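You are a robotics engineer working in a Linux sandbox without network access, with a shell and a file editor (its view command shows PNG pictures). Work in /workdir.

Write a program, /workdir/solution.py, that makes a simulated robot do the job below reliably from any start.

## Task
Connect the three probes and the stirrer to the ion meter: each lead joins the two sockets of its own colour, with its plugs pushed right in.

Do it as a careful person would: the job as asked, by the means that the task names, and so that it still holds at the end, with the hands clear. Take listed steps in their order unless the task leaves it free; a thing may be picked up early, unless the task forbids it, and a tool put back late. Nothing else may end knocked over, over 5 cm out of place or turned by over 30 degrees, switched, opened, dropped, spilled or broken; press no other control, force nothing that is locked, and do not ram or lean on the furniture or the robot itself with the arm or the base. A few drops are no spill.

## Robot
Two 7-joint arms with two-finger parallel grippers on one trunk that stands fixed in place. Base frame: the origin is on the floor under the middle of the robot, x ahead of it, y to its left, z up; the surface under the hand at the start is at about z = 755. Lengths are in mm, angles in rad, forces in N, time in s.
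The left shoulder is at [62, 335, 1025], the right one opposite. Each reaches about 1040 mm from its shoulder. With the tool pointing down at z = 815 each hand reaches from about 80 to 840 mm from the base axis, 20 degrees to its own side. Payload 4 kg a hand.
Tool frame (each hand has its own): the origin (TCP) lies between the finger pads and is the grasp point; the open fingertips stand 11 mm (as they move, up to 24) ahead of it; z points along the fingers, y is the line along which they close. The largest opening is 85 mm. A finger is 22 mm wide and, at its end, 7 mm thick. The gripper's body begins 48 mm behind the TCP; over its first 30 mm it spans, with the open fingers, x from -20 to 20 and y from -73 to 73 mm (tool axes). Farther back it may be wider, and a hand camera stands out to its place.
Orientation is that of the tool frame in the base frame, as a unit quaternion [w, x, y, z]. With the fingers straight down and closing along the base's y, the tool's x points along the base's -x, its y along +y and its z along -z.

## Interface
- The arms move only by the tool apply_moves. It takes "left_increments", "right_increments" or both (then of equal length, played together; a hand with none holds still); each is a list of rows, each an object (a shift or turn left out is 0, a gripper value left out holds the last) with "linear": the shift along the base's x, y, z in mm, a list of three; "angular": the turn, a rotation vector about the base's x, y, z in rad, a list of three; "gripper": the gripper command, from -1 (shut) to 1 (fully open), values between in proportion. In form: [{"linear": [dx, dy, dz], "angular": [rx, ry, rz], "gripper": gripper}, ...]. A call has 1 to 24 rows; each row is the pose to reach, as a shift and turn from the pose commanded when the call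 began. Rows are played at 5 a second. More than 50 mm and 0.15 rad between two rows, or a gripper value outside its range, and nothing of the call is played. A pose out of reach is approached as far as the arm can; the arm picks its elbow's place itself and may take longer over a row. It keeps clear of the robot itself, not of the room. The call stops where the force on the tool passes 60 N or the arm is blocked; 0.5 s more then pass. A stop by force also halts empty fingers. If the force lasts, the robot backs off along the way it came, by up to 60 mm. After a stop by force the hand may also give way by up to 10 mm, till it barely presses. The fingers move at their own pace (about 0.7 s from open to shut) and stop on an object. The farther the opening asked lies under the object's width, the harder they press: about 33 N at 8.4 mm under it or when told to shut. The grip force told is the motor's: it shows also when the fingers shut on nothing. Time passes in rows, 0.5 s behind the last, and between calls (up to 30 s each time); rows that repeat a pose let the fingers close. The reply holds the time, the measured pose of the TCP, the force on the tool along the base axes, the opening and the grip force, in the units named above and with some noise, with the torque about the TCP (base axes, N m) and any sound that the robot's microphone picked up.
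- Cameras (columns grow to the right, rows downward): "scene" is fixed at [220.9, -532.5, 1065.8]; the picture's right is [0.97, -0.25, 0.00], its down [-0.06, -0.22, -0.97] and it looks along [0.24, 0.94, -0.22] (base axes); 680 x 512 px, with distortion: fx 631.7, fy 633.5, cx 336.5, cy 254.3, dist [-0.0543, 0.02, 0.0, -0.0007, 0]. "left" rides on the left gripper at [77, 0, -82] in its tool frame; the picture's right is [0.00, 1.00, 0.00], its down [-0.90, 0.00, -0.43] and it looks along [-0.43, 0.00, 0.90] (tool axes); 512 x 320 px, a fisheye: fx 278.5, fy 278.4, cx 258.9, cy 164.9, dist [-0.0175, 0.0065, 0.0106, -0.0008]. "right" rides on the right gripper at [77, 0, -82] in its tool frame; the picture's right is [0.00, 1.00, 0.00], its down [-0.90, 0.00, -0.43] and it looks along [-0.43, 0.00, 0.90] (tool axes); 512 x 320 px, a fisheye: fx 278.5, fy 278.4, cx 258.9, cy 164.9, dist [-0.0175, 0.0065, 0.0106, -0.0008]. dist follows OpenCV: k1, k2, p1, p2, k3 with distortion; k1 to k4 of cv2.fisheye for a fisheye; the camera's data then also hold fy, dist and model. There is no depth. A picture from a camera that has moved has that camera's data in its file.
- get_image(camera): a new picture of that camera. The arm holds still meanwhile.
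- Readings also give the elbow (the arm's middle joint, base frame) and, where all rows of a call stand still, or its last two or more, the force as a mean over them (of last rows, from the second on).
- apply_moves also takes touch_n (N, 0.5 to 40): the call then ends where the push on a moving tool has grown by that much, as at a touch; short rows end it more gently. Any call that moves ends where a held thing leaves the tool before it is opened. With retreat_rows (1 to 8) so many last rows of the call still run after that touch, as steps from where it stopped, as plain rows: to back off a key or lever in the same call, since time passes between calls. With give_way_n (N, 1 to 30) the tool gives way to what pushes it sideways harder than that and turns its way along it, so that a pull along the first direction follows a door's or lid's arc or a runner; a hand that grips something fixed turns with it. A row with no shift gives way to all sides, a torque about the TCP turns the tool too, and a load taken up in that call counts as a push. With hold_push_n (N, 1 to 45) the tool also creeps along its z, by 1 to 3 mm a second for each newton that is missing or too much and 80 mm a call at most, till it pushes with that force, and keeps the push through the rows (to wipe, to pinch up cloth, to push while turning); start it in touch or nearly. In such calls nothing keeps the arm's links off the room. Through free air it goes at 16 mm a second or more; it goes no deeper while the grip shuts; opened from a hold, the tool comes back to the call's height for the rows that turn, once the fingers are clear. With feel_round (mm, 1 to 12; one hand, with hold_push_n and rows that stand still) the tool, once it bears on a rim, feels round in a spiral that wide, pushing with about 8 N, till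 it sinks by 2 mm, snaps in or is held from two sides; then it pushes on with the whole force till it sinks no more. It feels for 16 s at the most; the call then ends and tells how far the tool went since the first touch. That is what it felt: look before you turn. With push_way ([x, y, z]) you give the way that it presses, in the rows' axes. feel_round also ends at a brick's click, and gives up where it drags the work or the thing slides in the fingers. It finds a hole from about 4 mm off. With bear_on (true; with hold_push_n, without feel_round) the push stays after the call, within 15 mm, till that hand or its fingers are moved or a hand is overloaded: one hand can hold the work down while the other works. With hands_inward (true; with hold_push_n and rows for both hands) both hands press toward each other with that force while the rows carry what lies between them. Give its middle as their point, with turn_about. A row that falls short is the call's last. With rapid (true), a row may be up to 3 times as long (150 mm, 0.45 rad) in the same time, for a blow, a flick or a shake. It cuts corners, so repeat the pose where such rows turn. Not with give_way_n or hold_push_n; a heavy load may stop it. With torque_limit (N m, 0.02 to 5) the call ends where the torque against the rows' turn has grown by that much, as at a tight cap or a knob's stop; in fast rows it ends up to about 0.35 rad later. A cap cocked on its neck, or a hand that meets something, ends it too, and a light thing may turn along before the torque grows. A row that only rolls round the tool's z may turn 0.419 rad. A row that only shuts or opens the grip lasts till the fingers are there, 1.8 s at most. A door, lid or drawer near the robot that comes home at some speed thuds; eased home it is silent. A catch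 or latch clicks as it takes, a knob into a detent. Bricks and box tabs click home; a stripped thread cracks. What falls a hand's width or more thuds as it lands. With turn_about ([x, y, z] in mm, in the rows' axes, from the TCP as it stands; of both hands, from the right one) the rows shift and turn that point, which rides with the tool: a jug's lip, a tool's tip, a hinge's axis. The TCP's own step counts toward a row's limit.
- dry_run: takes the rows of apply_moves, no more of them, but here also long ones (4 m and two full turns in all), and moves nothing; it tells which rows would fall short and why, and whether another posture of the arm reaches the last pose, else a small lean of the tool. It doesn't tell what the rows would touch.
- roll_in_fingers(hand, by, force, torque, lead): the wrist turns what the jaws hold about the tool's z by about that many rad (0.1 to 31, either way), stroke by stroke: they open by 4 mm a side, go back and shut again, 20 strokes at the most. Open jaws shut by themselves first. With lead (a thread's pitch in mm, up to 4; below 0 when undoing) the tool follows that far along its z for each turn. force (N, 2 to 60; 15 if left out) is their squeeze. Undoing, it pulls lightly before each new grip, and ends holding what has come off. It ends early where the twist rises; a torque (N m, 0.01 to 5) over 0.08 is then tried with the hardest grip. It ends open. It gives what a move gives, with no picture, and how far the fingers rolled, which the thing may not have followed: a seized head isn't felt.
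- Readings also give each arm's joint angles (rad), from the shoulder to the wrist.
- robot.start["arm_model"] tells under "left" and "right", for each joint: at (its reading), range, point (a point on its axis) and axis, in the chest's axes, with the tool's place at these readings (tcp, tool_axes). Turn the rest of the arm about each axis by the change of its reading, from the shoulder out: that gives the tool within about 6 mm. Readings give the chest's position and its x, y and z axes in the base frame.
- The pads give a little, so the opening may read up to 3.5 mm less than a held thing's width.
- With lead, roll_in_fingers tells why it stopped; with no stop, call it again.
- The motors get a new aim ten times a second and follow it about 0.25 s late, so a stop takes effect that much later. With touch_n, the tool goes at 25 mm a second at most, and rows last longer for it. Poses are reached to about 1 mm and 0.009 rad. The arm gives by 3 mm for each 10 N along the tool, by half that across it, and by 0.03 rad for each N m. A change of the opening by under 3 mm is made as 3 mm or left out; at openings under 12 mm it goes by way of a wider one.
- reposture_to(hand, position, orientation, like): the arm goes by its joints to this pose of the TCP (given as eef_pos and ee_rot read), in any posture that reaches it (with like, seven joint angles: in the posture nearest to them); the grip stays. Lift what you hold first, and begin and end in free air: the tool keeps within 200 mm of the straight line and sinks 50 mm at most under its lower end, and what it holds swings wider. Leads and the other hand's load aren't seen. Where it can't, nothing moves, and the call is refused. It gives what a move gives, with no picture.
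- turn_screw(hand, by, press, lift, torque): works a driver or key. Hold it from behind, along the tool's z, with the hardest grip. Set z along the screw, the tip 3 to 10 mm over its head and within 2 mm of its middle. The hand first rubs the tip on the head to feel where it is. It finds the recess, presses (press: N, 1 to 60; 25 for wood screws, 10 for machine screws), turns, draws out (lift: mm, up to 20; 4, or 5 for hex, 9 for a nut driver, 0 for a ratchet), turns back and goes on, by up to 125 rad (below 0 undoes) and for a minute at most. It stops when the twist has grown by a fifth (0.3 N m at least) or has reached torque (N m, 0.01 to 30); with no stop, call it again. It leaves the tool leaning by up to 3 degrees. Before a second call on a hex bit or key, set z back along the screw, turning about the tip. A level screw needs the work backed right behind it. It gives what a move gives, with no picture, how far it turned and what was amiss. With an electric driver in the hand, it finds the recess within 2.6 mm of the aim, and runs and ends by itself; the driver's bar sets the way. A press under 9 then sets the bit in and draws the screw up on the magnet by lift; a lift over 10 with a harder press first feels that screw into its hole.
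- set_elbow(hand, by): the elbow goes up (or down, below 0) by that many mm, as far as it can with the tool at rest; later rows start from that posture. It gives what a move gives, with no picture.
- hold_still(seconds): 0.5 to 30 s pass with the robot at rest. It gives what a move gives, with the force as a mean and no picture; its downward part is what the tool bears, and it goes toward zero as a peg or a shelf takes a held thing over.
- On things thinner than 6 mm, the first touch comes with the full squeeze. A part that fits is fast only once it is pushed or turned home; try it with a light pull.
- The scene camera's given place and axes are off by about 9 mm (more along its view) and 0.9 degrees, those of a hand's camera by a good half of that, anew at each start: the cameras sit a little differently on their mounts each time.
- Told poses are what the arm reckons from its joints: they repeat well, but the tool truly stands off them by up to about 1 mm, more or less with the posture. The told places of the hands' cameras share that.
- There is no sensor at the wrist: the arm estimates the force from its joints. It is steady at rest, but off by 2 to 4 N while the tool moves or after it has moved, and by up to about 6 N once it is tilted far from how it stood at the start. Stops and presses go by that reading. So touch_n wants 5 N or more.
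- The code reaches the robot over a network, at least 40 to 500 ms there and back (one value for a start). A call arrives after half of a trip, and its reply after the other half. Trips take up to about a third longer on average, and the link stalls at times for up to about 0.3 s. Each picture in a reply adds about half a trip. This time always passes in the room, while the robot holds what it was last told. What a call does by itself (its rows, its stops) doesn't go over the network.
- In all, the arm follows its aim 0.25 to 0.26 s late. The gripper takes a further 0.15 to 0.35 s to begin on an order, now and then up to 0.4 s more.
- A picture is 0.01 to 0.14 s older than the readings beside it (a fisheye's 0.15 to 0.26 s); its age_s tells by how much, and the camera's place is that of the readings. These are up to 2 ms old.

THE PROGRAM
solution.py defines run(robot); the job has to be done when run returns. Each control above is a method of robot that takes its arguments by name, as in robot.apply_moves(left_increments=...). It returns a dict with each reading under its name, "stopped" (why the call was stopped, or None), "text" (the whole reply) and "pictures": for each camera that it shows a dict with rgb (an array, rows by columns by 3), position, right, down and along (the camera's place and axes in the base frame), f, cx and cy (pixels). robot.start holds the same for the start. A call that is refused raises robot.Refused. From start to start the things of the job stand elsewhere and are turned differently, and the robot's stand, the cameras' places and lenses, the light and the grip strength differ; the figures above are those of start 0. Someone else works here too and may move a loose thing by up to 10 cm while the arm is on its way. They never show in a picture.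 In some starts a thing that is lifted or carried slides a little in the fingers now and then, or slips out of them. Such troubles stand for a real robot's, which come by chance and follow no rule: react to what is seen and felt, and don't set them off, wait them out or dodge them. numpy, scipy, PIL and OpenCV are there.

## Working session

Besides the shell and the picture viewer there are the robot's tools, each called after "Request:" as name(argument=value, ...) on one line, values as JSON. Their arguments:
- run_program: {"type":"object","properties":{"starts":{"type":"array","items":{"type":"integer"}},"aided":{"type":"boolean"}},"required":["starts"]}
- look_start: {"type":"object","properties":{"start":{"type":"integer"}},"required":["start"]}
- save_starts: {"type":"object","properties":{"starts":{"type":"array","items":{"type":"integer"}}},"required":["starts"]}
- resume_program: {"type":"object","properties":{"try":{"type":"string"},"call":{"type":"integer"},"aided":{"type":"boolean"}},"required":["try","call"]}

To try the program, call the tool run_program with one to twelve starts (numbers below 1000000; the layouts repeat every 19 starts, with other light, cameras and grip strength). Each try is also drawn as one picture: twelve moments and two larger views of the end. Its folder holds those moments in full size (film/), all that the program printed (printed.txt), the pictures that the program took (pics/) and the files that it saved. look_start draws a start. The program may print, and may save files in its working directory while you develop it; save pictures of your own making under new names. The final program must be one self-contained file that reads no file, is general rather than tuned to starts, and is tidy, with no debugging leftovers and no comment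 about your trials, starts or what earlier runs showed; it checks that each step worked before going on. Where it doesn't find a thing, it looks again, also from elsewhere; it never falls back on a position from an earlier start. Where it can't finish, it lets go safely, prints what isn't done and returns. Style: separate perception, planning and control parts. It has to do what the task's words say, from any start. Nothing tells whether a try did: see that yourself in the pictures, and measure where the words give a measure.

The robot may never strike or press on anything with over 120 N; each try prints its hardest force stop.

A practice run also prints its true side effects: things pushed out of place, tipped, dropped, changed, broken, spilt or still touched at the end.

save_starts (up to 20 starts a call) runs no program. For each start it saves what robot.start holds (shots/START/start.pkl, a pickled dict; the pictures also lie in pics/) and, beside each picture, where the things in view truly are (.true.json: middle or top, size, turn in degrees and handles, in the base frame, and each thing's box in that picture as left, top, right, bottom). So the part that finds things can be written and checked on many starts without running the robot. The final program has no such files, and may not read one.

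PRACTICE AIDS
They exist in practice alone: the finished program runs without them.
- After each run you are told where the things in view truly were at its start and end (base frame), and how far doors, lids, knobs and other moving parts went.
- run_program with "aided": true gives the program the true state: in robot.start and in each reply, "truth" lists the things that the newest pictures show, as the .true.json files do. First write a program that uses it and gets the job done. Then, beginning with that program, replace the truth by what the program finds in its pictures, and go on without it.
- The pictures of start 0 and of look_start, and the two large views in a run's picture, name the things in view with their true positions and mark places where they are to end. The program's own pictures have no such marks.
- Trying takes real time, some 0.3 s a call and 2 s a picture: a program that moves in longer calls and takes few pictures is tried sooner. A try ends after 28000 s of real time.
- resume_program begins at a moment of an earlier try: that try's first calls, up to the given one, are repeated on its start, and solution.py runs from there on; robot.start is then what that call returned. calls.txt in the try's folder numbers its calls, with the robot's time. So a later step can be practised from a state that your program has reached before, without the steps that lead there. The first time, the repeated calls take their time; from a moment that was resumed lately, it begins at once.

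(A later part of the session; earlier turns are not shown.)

```bash
cd /workdir && cat src/4_task.py
```

```text
# ======================================================================
# The job
# ======================================================================

def tool_pose(place, yaw, tilt=0.0, toward=0.0):
    return np.array(place, float), attitude(rad(yaw), rad(tilt), rad(toward))


PARKED = {"left": tool_pose((370, 440, 1090), 90), "right": tool_pose((320, -200, 1090), 150)}
OVERVIEWS = {
    "left": [tool_pose((420, 330, 1080), 140, 25), tool_pose((480, 400, 1090), 140, 35, -10),
             tool_pose((460, 230, 1090), 130, 30), tool_pose((370, 380, 1080), 140, 5)],
    "right": [tool_pose((370, 0, 1070), 180, 22), tool_pose((380, 70, 1060), 180, 38),
              tool_pose((350, -100, 1080), 180, 35), tool_pose((340, 20, 1080), 180, 5)],
}

# Target in the instrument's frame, distance, and in degrees: bearing, slant, roll and depth.
CALIBRATION_VIEWS = {
    "probe stand": [((25, -20, 100), 270, 0, 42, 135, 20), ((0, -40, 34), 190, -10, 40, 155, 25),
                    ((55, 0, 165), 150, -20, 30, 165, 25), ((55, 0, 165), 200, 0, 12, 80, 5),
                    ((55, 0, 165), 160, 0, 10, 0, 12), ((55, 0, 165), 220, 0, 22, -50, 8),
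                    ((0, -40, 34), 170, 0, 20, 0, 3), ((25, -20, 100), 270, -20, 35, 110, 10)],
    "ion meter": [((0, 0, 34), 250, 5, 48, 175, 20), ((0, 0, 34), 230, 25, 42, 115, 5),
                  ((0, 0, 34), 230, -15, 42, 115, 5), ((0, 0, 34), 240, 15, 35, 55, 8),
                  ((0, 0, 34), 160, 0, 21, 0, 4), ((0, 0, 34), 220, 0, 25, -50, 8),
                  ((0, 0, 34), 230, -10, 40, 0, 0), ((0, 0, 34), 230, -25, 38, -90, 5)],
}
PROBE_VIEWS = [((55, 0, 165), 205, 0, 12, 90, 8), ((55, 0, 165), 220, -20, 20, 120, 8), ((55, 0, 165), 220, 0, 10, 0, 12)]

# Where the pin is tried round a socket's reckoned place: across the fingers, and along them.
SEARCH = [(0, 0), (0, 2.5), (0, -2.5), (2.5, 0), (-2.5, 0), (0, 5), (0, -5)]


class Job:
    def __init__(self, robot):
        self.room, self.link = Room(), Link(robot)
        self.left, self.right = Arm(self.link, "left", self.room), Arm(self.link, "right", self.room)
        self.left.other, self.right.other = self.right, self.left
        self.arm_for = {self.room.meter: self.right, self.room.stand: self.left}
        self.working = None
        self.attempts = Counter()

    def inserter(self, instrument, colour):
        """The right hand serves the level sockets if it can, which leaves the left one room to brace."""
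        arm = self.left if instrument.sockets[colour].upright else self.right
        return arm if insertion_attitudes(arm.kinematics, self.room, instrument, colour, Hold()) else arm.other

    def take_turn(self, arm):
        """Clears the bench of the other arm."""
        if self.working not in (None, arm):
            self.working.travel(PARKED[self.working.side])
        self.working = arm

    # ---- finding things

    def find(self, arm, wanted):
        """Looks from one place after another until the instruments are found."""
        self.take_turn(arm)
        missing = list(wanted)
        for pose in OVERVIEWS[arm.side]:
            view = arm.look_from(pose, opening=0)
            for instrument in list(missing):
                if instrument.sockets:
                    limits = (380, -250), (850, 600), rad(np.arange(-60, 61, 3))
                else:
                    limits = (380, -350), (800, 100), [0.0]
                place, match = search_instrument(instrument, [view], *limits)
                D(arm.side, instrument.name, place[:2], round(np.degrees(place[2])), round(match, 2))
                if match > 0.7:
                    instrument.pose = place
                    missing.remove(instrument)
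            if not missing:
                return
        raise Setback(f"the {missing[0].name} is not to be seen")

    def views_of(self, instrument, plans):
        """Pictures of an instrument from those of the planned places that its arm can get to."""
        arm = self.arm_for[instrument]
        for target, distance, toward, *angles in plans:
            pose = viewing_pose(instrument.to_room(target), distance, instrument.pose[2] + rad(toward), *rad(angles))
            if arm.kinematics.can_take(pose) and self.room.clearance(pose) > 25:
                yield arm.look_from(pose)

    def calibrate(self, instrument):
        arm = self.arm_for[instrument]
        self.take_turn(arm)
        mount = calibrate(list(islice(self.views_of(instrument, CALIBRATION_VIEWS[instrument.name]), 6)), instrument)
        if mount is None:
            self.find(arm, [instrument])
            raise Setback(f"the {arm.side} camera could not be checked on the {instrument.name}")
        arm.mount, arm.calibrated = mount, True
        D(arm.side, 'mount', mount[:3], np.degrees(mount[3:]), instrument.pose[:2], round(np.degrees(instrument.pose[2]), 1))

    def survey(self):
        """Finds what is not yet known: the instruments, and how the cameras sit on the hands."""
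        room = self.room
        for arm, things in ((self.right, (room.meter, room.neighbour)), (self.left, (room.stand,))):
            if any(thing.pose is None for thing in things):
                self.find(arm, [thing for thing in things if thing.pose is None])
        room.front, room.left = room.neighbour.pose[0] - 200, room.neighbour.pose[1] + 755
        for instrument in (room.stand, room.meter):
            if not self.arm_for[instrument].calibrated:
                self.calibrate(instrument)

    def locate_probe(self, colour):
        stand = self.room.stand
        for view in self.views_of(stand, PROBE_VIEWS):
            was = stand.socket(colour).place
            if colour in refine_instrument([view], stand, 14, 8.0):
                D('   probe', colour, 'moved', stand.socket(colour).place - was)
                return
        self.find(self.left, [stand])
        raise Setback(f"the {colour} probe is not where it was")

    def vantages(self, arm):
        x, y = max(self.room.neighbour.pose[0] - 130, 345), self.room.neighbour.pose[1]
        yaw, shifts = (-np.pi / 2, (50, 190, -60, 320)) if arm is self.right else (np.pi / 2, (560, 420, 640, 280))
        for shift in shifts:
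            pose = viewing_pose(np.array([x, y + shift, PLUG_REST_Z]), 310, yaw, 0, 0, rad(12))
            if arm.kinematics.can_take(pose):
                yield pose

    def next_plug(self, instrument, colours):
        """Looks over the bench for the loose plug that is best to take next, and the arm to take it."""
        room, looker = self.room, self.arm_for[instrument]
        for pose in self.vantages(looker):
            bench = BenchMap(looker.look_from(pose, opening=70), room.instruments)
            choices = []
            for rank, colour in enumerate(colours):
                plugs = sorted(bench.plugs(colour), key=lambda plug: plug.place[1])
                if not plugs or room.anchor(colour) is None and plugs[0].place[1] > room.meter.pose[1] + 160:
                    continue
                delay = 8 * rank if instrument is room.stand else -urgency(instrument, plugs[0])
                inserter = self.inserter(instrument, colour)
                for arm in (inserter, inserter.other):
                    grasp, cost = choose_grasp(arm.kinematics, room, plugs[0], bench.cords_but(colour))
                    if grasp is not None:
                        cost += 4 * (arm is not inserter) + 6 * self.attempts[arm, instrument, colour]
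                        D('  ', colour, arm.side, plugs[0].place[:2], round(np.degrees(plugs[0].yaw)), 'cost %.1f %+.1f' % (cost, delay)) if cost > 0.5 and (arm is inserter or colour == 'red') else None
                        choices.append((cost + delay, arm, grasp))
            if choices:
                return *min(choices, key=lambda choice: choice[0])[1:], bench
        raise Setback(f"no plug to take for {', '.join(colours)}")

    # ---- handling a plug

    def pick(self, arm, grasp, onward):
        """Takes a plug from the bench after a close look. Gives how it is held."""
        colour = grasp.plug.colour
        hover = shifted(grasp.pose, UP * 70 - heading(grasp.yaw) * 15)
        if not arm.kinematics.can_take(hover):
            hover = shifted(grasp.pose, UP * 50)
        bench = BenchMap(arm.look_from(hover, opening=46, onward=[grasp.pose, *onward]), self.room.instruments)
        plugs = [plug for plug in bench.plugs(colour) if np.linalg.norm(plug.place - grasp.plug.place) < 20]
        if not plugs:
            raise Setback(f"the {colour} plug is no longer where it was")
        grasp, cost = choose_grasp(arm.kinematics, self.room, plugs[0], bench.cords_but(colour))
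        if grasp is None:
            raise Setback(f"there is no room to take the {colour} plug")
        D('pick', arm.side, colour, plugs[0].place[:2], round(np.degrees(plugs[0].yaw)), 'tilt/skew', np.degrees([grasp.tilt, grasp.skew]), grasp.offset, 'cost %.1f' % cost, T(colour, plugs[0].place))
        arm.go(shifted(grasp.pose, UP * 40), opening=grasp.opening)
        height = arm.touch_down(grasp.pose)
        arm.play([shifted(arm.pose, UP * 0.5)])
        opening = arm.grip(0)
        D('   height %.1f' % height, 'opening', opening, 'grip', arm.reading('gripper_force'))
        if opening < 9:
            raise Setback(f"the fingers missed the {colour} plug")
        hold = grasp.hold
        hold.face = hold.face - hold.top * 0.3
        hold.square = hold.square and abs(height) < 2.5 and opening < 13.5
        return hold

    def check_hold(self, arm, view, colour, hold):
        """Corrects the hold by what the camera shows."""
        place, axes = arm.pose_in(view)
        if arm.reading("opening") < 9:
            raise Setback(f"the {colour} plug has left the fingers")
        slid = measure_barrel(view, colour, place + axes @ hold.face, axes @ hold.axis)
        if slid is None:
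            raise Setback(f"the {colour} plug lies askew in the fingers")
        hold.face = hold.face + hold.axis * slid
        aside = barrel_shift(view, colour, place + axes @ hold.face, axes @ hold.axis)
        if aside is not None:
            hold.face[1] = np.clip(hold.face[1] + aside @ axes[:, 1], -1.5, 1.5)
        if abs(slid) > 1.5: D('   held: back %.1f side %.1f opening' % ((hold.face - FINGER_CORNER) @ hold.axis, hold.face[1]), arm.reading('opening'), TH(colour, arm, hold))

    def lay_down(self, arm, taker, plug, hold, other_leads):
        pose, colour = free_place(arm.kinematics, taker.kinematics, self.room, hold, plug, other_leads), plug.colour
        if pose is None:
            pose = hold.lying(plug.face, plug.yaw)
        D('lay down at', pose[0], round(np.degrees(bearing(pose[1][:, 0]))))
        arm.travel(shifted(pose, UP * 45), anchor=self.room.anchor(colour))
        arm.touch_down(pose)
        arm.grip(30)
        arm.go(shifted(arm.pose, UP * 70))

    def sight(self, arm, instrument, colour, hold, onward):
        """Makes sure from above, with the plug in the hand, that the instrument is still in its place."""
        for _ in range(3):
            pose, was = lookout_pose(arm.kinematics, instrument, hold), instrument.pose
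            if pose is None:
                return
            view = arm.look_from(pose, onward=onward, anchor=self.room.anchor(colour))
            self.check_hold(arm, view, colour, hold)
            if len(refine_instrument([view], instrument, 14, 8.0)) < 2 and not follow_instrument(instrument, view):
                break
            if np.linalg.norm(instrument.pose[:2] - was[:2]) > 2: D('   sight moved', instrument.pose[:2] - was[:2], round(np.degrees(instrument.pose[2] - was[2]), 1))
            if np.linalg.norm(instrument.pose[:2] - was[:2]) < 25:
                return
        raise Setback(f"the {instrument.name} is not where it was")

    def stage(self, arm, instrument, colour, hold):
        """Brings the held plug before its socket. Gives the tool's axes there and the place to brace."""
        axes, brace = plan_insertion(arm, self.room, instrument, colour, hold)
        if axes is None:
            raise Setback(f"the {colour} socket of the {instrument.name} is out of reach")
        stages = [hold.before(instrument.socket(colour), axes, gap) for gap in (*STAGING_GAPS, 0)]
        stages = [pose for pose in stages if arm.kinematics.can_take(pose)]
        arm.travel(stages[0], onward=stages[-1:], anchor=self.room.anchor(colour))
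        return axes, brace

    @contextmanager
    def braced(self, helper, instrument, pose):
        """Has a hand hold the instrument down, if it can get to a place for that."""
        if pose is None or not helper.finds_way(shifted(pose, UP * 40), onward=[pose]):
            if helper is self.left or pose is not None: D('   NO BRACE', pose is None)
            yield
            return
        helper.play([helper.pose] * 3, opening=0)
        idle = helper.force
        try:
            if abs(helper.touch_down(pose)) > 7:
                raise Setback(f"the top of the {instrument.name} is not where it was")
            helper.press(-UP, HARDEST_PUSH, bear_on=True)
            D('   brace', instrument.to_own(helper.place + helper.axes @ FINGER_CORNER), 'F', helper.force - idle, 'gap %.0f' % gap_between(helper.body, helper.other.body))
            yield
        finally:
            if (helper.force - idle)[2] < 36: D('   unbrace F', helper.force - idle)
            helper.relax(idle)
            helper.go(shifted(pose, UP * 40))
            helper.travel(PARKED[helper.side])

    def aim(self, arm, instrument, colour, hold):
        """Looks at the held plug and at its socket together."""
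        socket = instrument.socket(colour)
        arm.play([arm.pose])
        view = arm.look()
        self.check_hold(arm, view, colour, hold)
        if not hold.fit:
            raise Setback(f"the {colour} plug has slid in the fingers")
        seen = colour in refine_instrument([view], instrument, 6, 1.0 if socket.upright else 2.0)
        if np.linalg.norm(instrument.socket(colour).place - socket.place) > 1.2: D('   aim', seen, 'moved', instrument.socket(colour).place - socket.place)
        if not (seen or socket.upright and shows_probe(view, socket, colour)):
            raise Setback(f"the {colour} socket of the {instrument.name} is not where it was")

    def insert(self, arm, instrument, colour, hold, axes):
        """Feels the pin into its socket and pushes until it snaps in."""
        socket = instrument.socket(colour)
        inward, across = socket.inward, axes[:, 1]
        snaps = self.link.count("snap")

        def depth():
            return (arm.place + arm.axes @ hold.face - socket.place) @ inward + PIN_LENGTH

        B = np.array([inward, across, axes @ hold.top])
        for aside, over in SEARCH:
            shift = across * aside + axes @ hold.top * over
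            arm.settle(hold.before(socket, axes, 3, shift))
            idle = arm.force
            arm.go(hold.before(socket, axes, -2.5, shift + arm.kinematics.give(arm.posture, inward * 6)), step=2.5)
            D('   feel', aside, over, 'tip', B @ (arm.place + arm.axes @ (hold.face + 9 * hold.axis) - socket.place), 'F', B @ (arm.force - idle), TH(colour, arm, hold))
            if depth() > 1.5:
                break
            arm.go(shifted(arm.pose, -inward * 6 - arm.kinematics.give(arm.posture, inward * 6)))
        trace = []
        for _ in range(18):
            if self.link.count("snap") > snaps or not 1.5 < depth() < 15 or (idle - arm.force) @ inward > HARDEST_PUSH:
                break
            arm.push(inward, 4.0, idle)
            trace.append('%.1f@%.0f' % (depth(), (idle - arm.force) @ inward))
        snapped = self.link.count("snap") > snaps
        if snapped:
            arm.push(inward, 4.0, idle)
            trace.append('snap %.1f@%.0f' % (depth(), (idle - arm.force) @ inward))
        D('   push', *trace, 'tip', B @ (arm.place + arm.axes @ (hold.face + 9 * hold.axis) - socket.place), 'F', B @ (arm.force - idle), TH(colour, arm, hold))
        arm.relax(idle)
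        if not snapped:
            arm.go(hold.before(socket, axes, 25), step=5)
            raise Setback(f"the {colour} plug does not go into the {instrument.name}")
        instrument.pose = instrument.pose + np.r_[inward[:2] * max(depth() - PIN_LENGTH - 1, 0), 0]
        instrument.plugged.add(colour)
        arm.grip(28)
        arm.go(shifted(arm.pose, -axes[:, 2] * 60))

    def connect(self, instrument, colours):
        """Takes one of the loose plugs of these colours and puts it in its socket, or where that is easier."""
        self.take_turn(self.arm_for[instrument])
        if instrument.sockets[colours[0]].upright:
            self.locate_probe(colours[0])
        arm, grasp, bench = self.next_plug(instrument, colours)
        colour, inserter = grasp.plug.colour, self.inserter(instrument, grasp.plug.colour)
        self.take_turn(arm)
        self.attempts[arm, instrument, colour] += 1
        attitudes = insertion_attitudes(arm.kinematics, self.room, instrument, colour, Hold()) if arm is inserter else []
        onward = [Hold().before(instrument.socket(colour), axes, 0) for _, axes in attitudes[:1]]
        hold = self.pick(arm, grasp, onward)
        try:
            arm.go(shifted(arm.pose, UP * 55), step=15)
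            self.check_hold(arm, arm.look(), colour, hold)
            if arm is inserter and hold.fit:
                self.plug_in(arm, instrument, colour, hold, onward)
            elif arm is inserter:
                self.attempts[arm, instrument, colour] -= 0.8
        finally:
            if 9 < arm.reading("opening") < 20:
                self.lay_down(arm, inserter, grasp.plug, hold, bench.cords_but(colour))

    def plug_in(self, arm, instrument, colour, hold, onward):
        if not instrument.sockets[colour].upright:
            self.sight(arm, instrument, colour, hold, onward)
        axes, brace = self.stage(arm, instrument, colour, hold)
        with self.braced(arm.other, instrument, brace):
            self.aim(arm, instrument, colour, hold)
            self.insert(arm, instrument, colour, hold, axes)

    def recover(self):
        """Opens the working hand and lifts it away from whatever it is at."""
        arm = self.working
        try:
            if arm.reading("opening") < 26:
                arm.grip(28)
            if arm.place[2] < BENCH_Z + 90:
                arm.go(shifted(arm.pose, UP * 60), touch_n=15)
        except Setback as setback:
            print(setback)

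    def open_sockets(self):
        room = self.room
        for instrument, order in ((room.meter, COLOURS), (room.stand, COLOURS[::-1])):
            colours = [colour for colour in order if colour not in instrument.plugged]
            if colours:
                yield instrument, colours

    def run(self):
        for _ in range(20):
            try:
                self.survey()
                todo = next(self.open_sockets(), None)
                if todo is None:
                    break
                self.connect(*todo)
            except Setback as setback:
                print(setback)
                if setback.__context__: D('  after:', setback.__context__)
                self.recover()
                self.attempts['all'] += 1  # D(
                if self.attempts['all'] >= 3: break  # D(
        self.take_turn(None)
        D('DONE', self.room.meter.plugged, self.room.stand.plugged, self.link.sounds)


def run(robot):
    Job(robot).run()
```

```bash
cd /workdir && cat src/2_planning.py
```

```text
# ======================================================================
# Planning
# ======================================================================

def attitude(yaw, tilt=0.0, toward=None):
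    """The tool's axes when its x heads at yaw and its fingers then lean toward a heading."""
    x = heading(yaw)
    hinge = np.cross(heading(yaw if toward is None else toward), UP)
    return turn(hinge * tilt) @ np.column_stack([x, np.cross(-UP, x), -UP])


def shifted(pose, shift):
    return pose[0] + shift, pose[1]


def straight_path(start, end, step):
    """Poses from one (place, axes) to another."""
    shift, rotation = end[0] - start[0], turn_between(start[1], end[1])
    count = int(np.clip(np.ceil(max(np.linalg.norm(shift) / step, np.linalg.norm(rotation) / 0.11)), 1, 21))
    return [(start[0] + shift * t, turn(rotation * t) @ start[1]) for t in np.linspace(0, 1, count + 1)[1:]]


def viewing_pose(target, distance, toward, slant, roll, depth):
    """The tool pose whose camera sees the target along a line of sight.

    The line heads toward a bearing and slants from the vertical. With no roll about it the camera
    is on the far side of the hand. Depth is the angle from the tool's z to the line of sight.
    """
    sight = heading(toward) * np.sin(slant) - UP * np.cos(slant)
    axes = turn(-sight * roll) @ attitude(toward, slant + depth)
    return target - sight * distance - axes @ CAMERA_AT, axes


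class Kinematics:
    """The arm's model: where the tool is in a posture, and which postures reach a pose."""

    TRAVEL_WEIGHTS = np.array([0.6, 1.0, 0.6, 1.0, 0.8, 1.2, 0.3])
    JOINT_GIVE = np.array([1.1e-6] * 4 + [0.65e-6] * 3)  # rad per N mm
    TOOL_GIVE = 0.23  # mm per N

    def __init__(self, start, side):
        model = start["arm_model"][side]
        chest_axes, chest = np.array(start["chest axes"]).T, np.array(start["chest position"])
        self.at, self.range = np.array(model["at"]), np.array(model["range"])
        self.points = np.array(model["point"]) @ chest_axes.T + chest
        self.spins = np.array([unit(chest_axes @ axis) for axis in model["axis"]])
        self.tool = chest_axes @ model["tcp"] + chest, chest_axes @ np.array(model["tool_axes"]).T
        (tip, self.upright_axes), points, spins = self.forward(np.zeros(7))
        self.signs = np.sign(spins[:, 1] + spins[:, 2])
        self.shoulder = np.r_[points[0, :2], points[1, 2]]
        self.upper, self.fore, self.hand = np.diff([*points[1::2, 2], tip[2]])

    def forward(self, posture):
        """The tool's pose, and a point and the axis of each joint."""
        axes, shift, points, spins = np.eye(3), np.zeros(3), [], []
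        for point, spin, angle in zip(self.points, self.spins, posture - self.at):
            points.append(axes @ point + shift)
            spins.append(axes @ spin)
            axes = axes @ turn(spin * angle)
            shift = points[-1] - axes @ point
        return (axes @ self.tool[0] + shift, axes @ self.tool[1]), np.array(points), np.array(spins)

    def give(self, posture, force):
        """How far the aim has to lie ahead of a blocked tool for it to push with that force."""
        (place, _), points, spins = self.forward(posture)
        slopes = np.cross(spins, place - points)
        return slopes.T @ (slopes @ force * self.JOINT_GIVE) + force * self.TOOL_GIVE

    def body(self, posture):
        """Balls (x, y, z, radius) that fill the arm and its hand."""
        pose, points, _ = self.forward(posture)
        links = np.vstack([np.linspace(points[1], points[3], 8), np.linspace(points[3], points[5], 8)])
        return np.vstack([np.c_[links, np.full(len(links), 52.0)], hand_balls(pose)])

    def span(self, pose):
        return pose[0] - pose[1][:, 2] * self.hand - self.shoulder

    def reaches(self, pose):
        return 256 < np.linalg.norm(self.span(pose)) < self.upper + self.fore - 15

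    def can_take(self, *poses):
        return all(len(self.postures(pose)[0]) for pose in poses)

    def postures(self, pose):
        """Postures with a raised elbow that reach the pose, and how awkward each is."""
        span = self.span(pose)
        length = np.linalg.norm(span)
        bend = np.arccos(np.clip((length**2 - self.upper**2 - self.fore**2) / (2 * self.upper * self.fore), -1, 1))
        rise = np.arctan2(self.fore * np.sin(bend), self.upper + self.fore * np.cos(bend))
        found, costs = [], []
        for swivel in np.linspace(-0.48, 0.48, 8) if self.reaches(pose) else ():
            hinge = turn(unit(span) * swivel) @ unit(np.cross(UP, span))
            along = turn(-hinge * rise) @ unit(span)
            if abs(self.shoulder[1] + along[1] * self.upper) > 470:
                continue
            upper = np.column_stack([np.cross(hinge, along), hinge, along])
            wrist = (upper @ turn([0, bend, 0])).T @ pose[1] @ self.upright_axes.T
            for first in self.spherical(upper):
                for last in self.spherical(wrist):
                    posture = np.r_[first, bend, last] * self.signs
                    room = np.delete(self.range[:, 1] - np.abs(posture), 3)
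                    if room.min() > 0.2:
                        found.append(posture)
                        costs.append(4 * swivel**2 + 3 * np.sum(np.maximum(0.8 - room, 0)) + 0.3 * abs(posture[0]))
        return np.array(found), np.array(costs)

    @staticmethod
    def spherical(axes):
        """The two sets of angles of a roll, bend, roll joint that give these axes."""
        for sign in (1, -1):
            yield (np.arctan2(sign * axes[1, 2], sign * axes[0, 2]), sign * np.arccos(np.clip(axes[2, 2], -1, 1)),
                   np.arctan2(sign * axes[2, 1], -sign * axes[2, 0]))

    def refine(self, posture, pose):
        for _ in range(8):
            (place, axes), points, spins = self.forward(posture)
            slopes = np.vstack([np.cross(spins, place - points).T / 300, spins.T])
            error = np.r_[(pose[0] - place) / 300, turn_between(axes, pose[1])]
            change = slopes.T @ np.linalg.solve(slopes @ slopes.T + 1e-3 * np.eye(6), error)
            posture = posture + change * min(1.0, 0.15 / (np.abs(change).max() + 1e-9))
        return posture

    def choose(self, posture, poses, room, other_arm):
        """The posture for the first pose that makes the way through all poses easiest, or None."""
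        ahead, ahead_costs = None, None
        for pose in reversed(poses):
            found, costs = self.postures(pose)
            if not len(found):
                return None
            if ahead is not None:
                costs = costs + np.min(2 * self.travel(found[:, None], ahead[None]) + ahead_costs, axis=1)
            ahead, ahead_costs = found, costs
        crowding = np.array([max(110 - room.elbow_room(self.body(goal), other_arm), 0) / 15 for goal in ahead])
        return self.refine(ahead[np.argmin(ahead_costs + crowding + self.travel(ahead, posture))], poses[0])

    def way(self, start, end, straight, detour):
        """Postures from one to another, or None if they leave the joints' range.

        The TCP keeps to the straight line or to the joints' own arc, and swings out by the detour.
        """
        first, last = self.forward(start)[0][0], self.forward(end)[0][0]
        length = np.linalg.norm(last - first) + 2 * np.linalg.norm(detour)
        count = int(np.ceil(max(self.travel(start, end) / 0.6, length / 170, 1 + np.any(detour))))
        postures = [start]
        for t in np.linspace(0, 1, count + 1)[1:-1]:
            posture = start + (end - start) * t
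            place, axes = self.forward(posture)[0]
            place = (first + (last - first) * t if straight else place) + np.sin(np.pi * t) ** 0.5 * np.array(detour)
            span = self.span((place, axes))
            place = place + unit(span) * max(262 - np.linalg.norm(span), 0)
            postures.append(self.refine(posture, (place, axes)))
            if np.any(np.abs(postures[-1] - self.range.mean(axis=1)) > np.ptp(self.range, axis=1) / 2 - 0.02):
                return None
        return postures + [end]

    def travel(self, start, end):
        return np.linalg.norm((end - start) * self.TRAVEL_WEIGHTS, axis=-1)


def hand_outline():
    """Points on the hand and its wrist in the tool frame, with the fingers 22 mm apart."""
    def box(low, high):
        ticks = [np.linspace(a, b, int((b - a) / 12) + 2) for a, b in zip(low, high)]
        return np.stack(np.meshgrid(*ticks), axis=-1).reshape(-1, 3)

    points = [box((-11, -19, -12), (11, 19, 24)), box((38, -22, -118), (99, 22, -84)),
              box((46, -45, -167), (81, 45, -146)), box((-56, -22, -122), (-25, 22, -85))]
    for z in range(-88, -12, 8):
        half_x, half_y = np.interp(z, (-25, -12), (20, 11)), np.interp(z, (-58, -12), (68, 24))
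        points.append(box((-half_x, -half_y, z), (half_x, half_y, z)))
    for z in range(-350, -95, 18):
        points.append([heading(a) * (40 if z > -150 else 48) + UP * z for a in rad(np.arange(0, 360, 30))])
    return np.unique(np.vstack(points), axis=0)


HAND = hand_outline()
HAND_BALLS = np.array([(0, 0, 5, 24), (0, 32, -62, 38), (0, -32, -62, 38), (72, 0, -100, 34), (60, 0, -155, 46),
                       *((0, 0, z, 48) for z in range(-110, -351, -40))], float)


def hand_balls(pose):
    return np.c_[pose[0] + HAND_BALLS[:, :3] @ pose[1].T, HAND_BALLS[:, 3]]


def gap_between(balls, others):
    distances = np.linalg.norm(balls[:, None, :3] - others[None, :, :3], axis=2)
    return float(np.min(distances - balls[:, None, 3] - others[None, :, 3]))


class Room:
    """What is known of the things on the bench, and how near a hand comes to them."""

    def __init__(self):
        self.meter, self.stand, self.neighbour = ion_meter(), probe_stand(), chromatograph()
        self.front, self.left = 0.0, 600.0

    @property
    def instruments(self):
        return [thing for thing in (self.meter, self.stand, self.neighbour) if thing.pose is not None]

    def distances(self, points):
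        """How far each point is from the instruments and from the wall on the left."""
        nearest = self.left - points[:, 1]
        for instrument in self.instruments:
            own = instrument.to_own(points)
            for low, high in instrument.all_boxes(stub=BARREL_LENGTH + SLEEVE_LENGTH + 15):
                outside = np.maximum(low - own, own - high)
                distance = np.linalg.norm(np.maximum(outside, 0), axis=1) + np.minimum(outside.max(axis=1), 0)
                nearest = np.minimum(nearest, distance)
        return nearest

    def clearance(self, pose, opening=22.0):
        spread = np.where(HAND[:, 2] > -50, np.sign(HAND[:, 1]) * (opening - 22) / 2, 0)
        return self.distances(pose[0] + (HAND + np.outer(spread, [0, 1, 0])) @ pose[1].T).min()

    def elbow_room(self, body, other_arm):
        """How far an arm keeps from the other arm, and its links from the things on the bench."""
        links = body[:-len(HAND_BALLS)]
        return min(gap_between(body, other_arm), np.min(self.distances(links[:, :3]) - links[:, 3]) + 20)

    def anchor(self, colour):
        """Where a lead's cord leaves the plug that is already in, or None."""
        for instrument in (self.meter, self.stand):
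            if colour in instrument.plugged:
                socket = instrument.socket(colour)
                return socket.place - socket.inward * (BARREL_LENGTH + SLEEVE_LENGTH)
        return None


DETOURS = [(0, 0, 0), (0, 0, 50), (-50, 0, 50), (0, 0, 110), (-70, 0, 110), (0, -70, 70), (0, 70, 70),
           (60, 0, 90), (0, 0, 190), (-90, 0, 190)]


def safe_ways(kinematics, room, start, end, other_arm, anchor=None):
    """The ways between two postures that keep the hand clear and a held cord slack, best first."""
    ends = [kinematics.forward(posture)[0] for posture in (start, end)]
    elbows = np.array([kinematics.forward(posture)[1][3] for posture in (start, end)])
    low_elbow, wide_elbow = min(1230.0, elbows[:, 2].min() - 40), max(520.0, np.abs(elbows[:, 1]).max() + 20)
    apart = min(50.0, *(room.elbow_room(kinematics.body(posture), other_arm) - 8 for posture in (start, end)))
    margin = min(25.0, *(room.clearance(pose) - 3 for pose in ends))
    floor = min(BENCH_Z + 110, *(pose[0][2] - 12 for pose in ends))
    tether = np.inf if anchor is None else max(CORD_LENGTH - 50, *(np.linalg.norm(p - anchor) + 5 for p, _ in ends))

    def fine(posture):
        pose, points, _ = kinematics.forward(posture)
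        return (pose[0][2] > floor and room.clearance(pose) > margin and pose[0][0] > 180
                and points[3, 2] > low_elbow and abs(points[3, 1]) < wide_elbow
                and room.elbow_room(kinematics.body(posture), other_arm) > apart
                and (anchor is None or np.linalg.norm(pose[0] - anchor) < tether))

    for detour in DETOURS:
        for straight in (True, False):
            way = kinematics.way(start, end, straight, detour)
            if way and all(fine(a + (b - a) * t) for a, b in zip(way, way[1:]) for t in (0.2, 0.4, 0.6, 0.8, 0.99)):
                yield way[1:]


FINGER_CORNER = np.array([-11.0, 0.0, 24.0])
GRIP_TILT = rad(25)
GRIP_BACK = 24.5


class Hold:
    """How a plug that was taken from the bench sits in the tool frame, its pin to the camera's side."""

    def __init__(self, tilt=GRIP_TILT, back=GRIP_BACK):
        self.tilt = tilt
        self.axis = np.array([np.cos(tilt), 0.0, np.sin(tilt)])
        self.top = np.array([np.sin(tilt), 0.0, -np.cos(tilt)])
        self.face = FINGER_CORNER + self.axis * back + self.top * (PLUG_REST_Z - BENCH_Z)
        self.square = tilt == GRIP_TILT

    @property
    def fit(self):
        """Whether the plug can be pushed home from this hold without the fingers being in the way."""
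        return self.square and 21.5 < (self.face - FINGER_CORNER) @ self.axis < 31

    def pose(self, face, axes):
        """The tool pose that puts the barrel's face at that place."""
        return face - axes @ self.face, axes

    def lying(self, face, yaw):
        return self.pose(face, attitude(yaw, self.tilt))

    def before(self, socket, axes, gap, shift=0.0):
        """The tool pose with the pin's tip that far in front of a socket."""
        return self.pose(socket.place - socket.inward * (PIN_LENGTH + gap) + shift, axes)


STAGING_GAPS = (55, 45, 35)


def insertion_attitudes(kinematics, room, instrument, colour, hold):
    """The tool's axes at a socket for each turn about the socket's axis that will do, with costs, best first."""
    socket, facing = instrument.socket(colour), instrument.pose[2]
    if socket.upright:
        toward = np.clip(rad(-25), facing - rad(25), facing)
        liked = attitude(toward + np.pi, np.pi / 2 - hold.tilt, toward)
    else:
        liked = attitude(facing, hold.tilt)
    found = []
    for roll in range(-56, 57, 7):
        axes = turn(socket.inward * rad(roll)) @ liked
        poses = [hold.before(socket, axes, gap) for gap in (STAGING_GAPS[-1], 0, -PIN_LENGTH)]
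        spans = [np.linalg.norm(kinematics.span(pose)) for pose in poses]
        if kinematics.can_take(*poses) and min(room.clearance(pose) for pose in poses) > 0.5:
            found.append((abs(roll) / 10 + max(max(spans) - 670, 0) / 15 + max(272 - min(spans), 0) / 8, axes))
    return sorted(found, key=lambda choice: choice[0])


def lookout_pose(kinematics, instrument, hold):
    """A pose that keeps a held plug above an instrument's height and shows the instrument past it."""
    height = max(high[2] for _, high in instrument.all_boxes(stub=BARREL_LENGTH))
    for tilt, back, side in ((42, 70, 0), (42, 70, -50), (34, 50, 0), (25, 25, 0), (15, 0, 0), (45, 90, -90)):
        face = instrument.to_room((-back, side, height + 45))
        pose = hold.pose(face, attitude(instrument.pose[2] - np.arctan(side / 130), rad(tilt)))
        if kinematics.can_take(pose):
            return pose
    return None


def brace_pose(kinematics, room, instrument, colour, posture, other_arm):
    """Where the shut fingers of the free hand can bear on an instrument's top, and its cost; or (None, inf)."""
    choices = []
    for spot in instrument.bare_spots:
        contact = instrument.to_room(spot)
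        for tilt in (20, 30, 40, 50, 60):
            for swing in range(-75, 76, 15):
                axes = attitude(bearing(contact - kinematics.shoulder) + rad(swing), rad(tilt))
                pose = contact - axes @ FINGER_CORNER, axes
                span = np.linalg.norm(kinematics.span(pose))
                if 280 < span < 712:
                    cost = abs(spot[1] - instrument.sockets[colour].place[1]) / 14 + tilt / 30 + max(span - 670, 0) / 20
                    choices.append((cost + max(80 - gap_between(hand_balls(pose), other_arm), 0) / 10, cost, pose))
    best, lowest = None, np.inf
    for least, cost, pose in sorted(choices, key=lambda choice: choice[0]):
        if least < lowest and room.clearance(shifted(pose, UP * 15), opening=0) > 11:
            goal = kinematics.choose(posture, [pose, shifted(pose, UP * 40)], room, other_arm)
            gap = -np.inf if goal is None else room.elbow_room(kinematics.body(goal), other_arm)
            cost += max(80 - gap, 0) / 10
            if gap > 35 and cost < lowest:
                best, lowest = pose, cost
    return best, lowest


def plan_insertion(arm, room, instrument, colour, hold):
    """The tool's axes at a socket, and where the other hand is to brace the instrument. Either may be None."""
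    socket, helper = instrument.socket(colour), arm.other
    best, lowest = (None, None), np.inf
    for cost, axes in insertion_attitudes(arm.kinematics, room, instrument, colour, hold):
        if socket.upright:
            return axes, None
        if cost + 1.5 < lowest:
            poses = [hold.before(socket, axes, gap) for gap in (STAGING_GAPS[-1], -PIN_LENGTH)]
            posture = arm.kinematics.choose(arm.posture, poses, room, helper.body)
            busy = np.vstack([arm.kinematics.body(arm.kinematics.refine(posture, pose)) for pose in poses])
            brace, extra = brace_pose(helper.kinematics, room, instrument, colour, helper.posture, busy)
            if cost + min(extra, 30) < lowest:
                best, lowest = (axes, brace), cost + min(extra, 30)
    return best


class Grasp:
    """A way to take a plug. The fingers may meet it askew, and then turn it as they shut."""

    def __init__(self, plug, tilt, skew, offset=0.0):
        self.plug, self.tilt, self.skew, self.offset = plug, tilt, skew, offset
        self.opening = 22.0 + 36 * abs(np.tan(skew))
        self.yaw = plug.yaw + skew
        self.hold = Hold(tilt, GRIP_BACK if tilt == GRIP_TILT else BARREL_LENGTH / 2 + 2)
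        centre = plug.place + np.cross(UP, heading(self.yaw)) * offset
        self.pose = self.hold.lying(centre + heading(self.yaw) * BARREL_LENGTH / 2, self.yaw)

    def crowding(self, points):
        """How many square millimetres of other leads the fingertips would land on or sweep."""
        corner = self.pose[0] + self.pose[1] @ FINGER_CORNER
        along, across = (points - corner) @ heading(self.yaw), (points - corner) @ self.pose[1][:, 1]
        return int(np.sum((along > -3) & (along < 4.5 / np.tan(self.tilt) + 1) & (np.abs(across) < self.opening / 2 + 7)))


def choose_grasp(kinematics, room, plug, other_leads):
    """The best grasp of a plug and its cost, or (None, inf)."""
    best, lowest = None, np.inf
    near = other_leads[np.linalg.norm(other_leads - plug.place, axis=1) < 60]
    for tilt in rad([25, 38, 50, 12]):
        for skew in rad([0, 10, -10, 20, -20, 32, -32, 44, -44]):
            for offset in (0.0, 2.5, -2.5):
                grasp = Grasp(plug, tilt, skew, offset)
                cost = 3 * (tilt != GRIP_TILT) + 6 * abs(skew) + 0.1 * abs(offset) + min(grasp.crowding(near) / 3, 12)
                above = shifted(grasp.pose, UP * 50)
                if cost < lowest and kinematics.reaches(grasp.pose) and kinematics.reaches(above):
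                    clear = min(room.clearance(pose, grasp.opening) for pose in (grasp.pose, above))
                    cost += max(12 - clear, 0) * 0.8
                    if clear > 5 and cost < lowest and kinematics.can_take(grasp.pose, above):
                        best, lowest = grasp, cost
    return best, lowest


def urgency(instrument, plug):
    """How much a plug ought to go first, since other plugs in the instrument will get in the hand's way."""
    stubs = [instrument.socket(c) for c in instrument.sockets if c != plug.colour and c not in instrument.plugged]
    nearest = min((np.linalg.norm(s.place - s.inward * 30 - plug.place) for s in stubs), default=np.inf)
    return 25 * ramp(-nearest, -170, -70)


def free_place(carrier, taker, room, hold, plug, other_leads):
    """A pose for one arm to lay a held plug down near where it lay, where an arm takes it easily; or None."""
    anchor = room.anchor(plug.colour)
    shifts = level_grid((-180, -180), (181, 181), 0, 15.0).reshape(-1, 3)
    places = [(np.linalg.norm(shift) + 0.5 * max(shift @ heading(plug.yaw), 0) + 70 * abs(swing),
               plug.face + shift, plug.yaw + swing) for shift in shifts for swing in rad([0, 30, -30, 60, -60, 90, -90])]
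    best, lowest = None, np.inf
    for cost, face, yaw in sorted(places, key=lambda place: place[0]):
        if cost > lowest:
            break
        tail = face - heading(yaw) * (BARREL_LENGTH + SLEEVE_LENGTH)
        if min(face[0], face[0] - 140 * np.cos(yaw)) < room.front + 20:
            continue
        if anchor is not None and np.linalg.norm(tail - anchor) > CORD_LENGTH - 40:
            continue
        if len(other_leads):
            cost += 8 * max(25 - np.linalg.norm(other_leads - (face + tail) / 2, axis=1).min(), 0)
        visits = [(kinematics, held.lying(face + UP * up, yaw))
                  for kinematics, held in ((carrier, hold), (taker, Hold())) for up in (0, 50)]
        if (cost < lowest and all(270 < np.linalg.norm(kinematics.span(pose)) < 700 for kinematics, pose in visits)
                and all(room.clearance(pose) > 22 and kinematics.can_take(pose) for kinematics, pose in visits)):
            best, lowest = visits[0][1], cost
    return best
```

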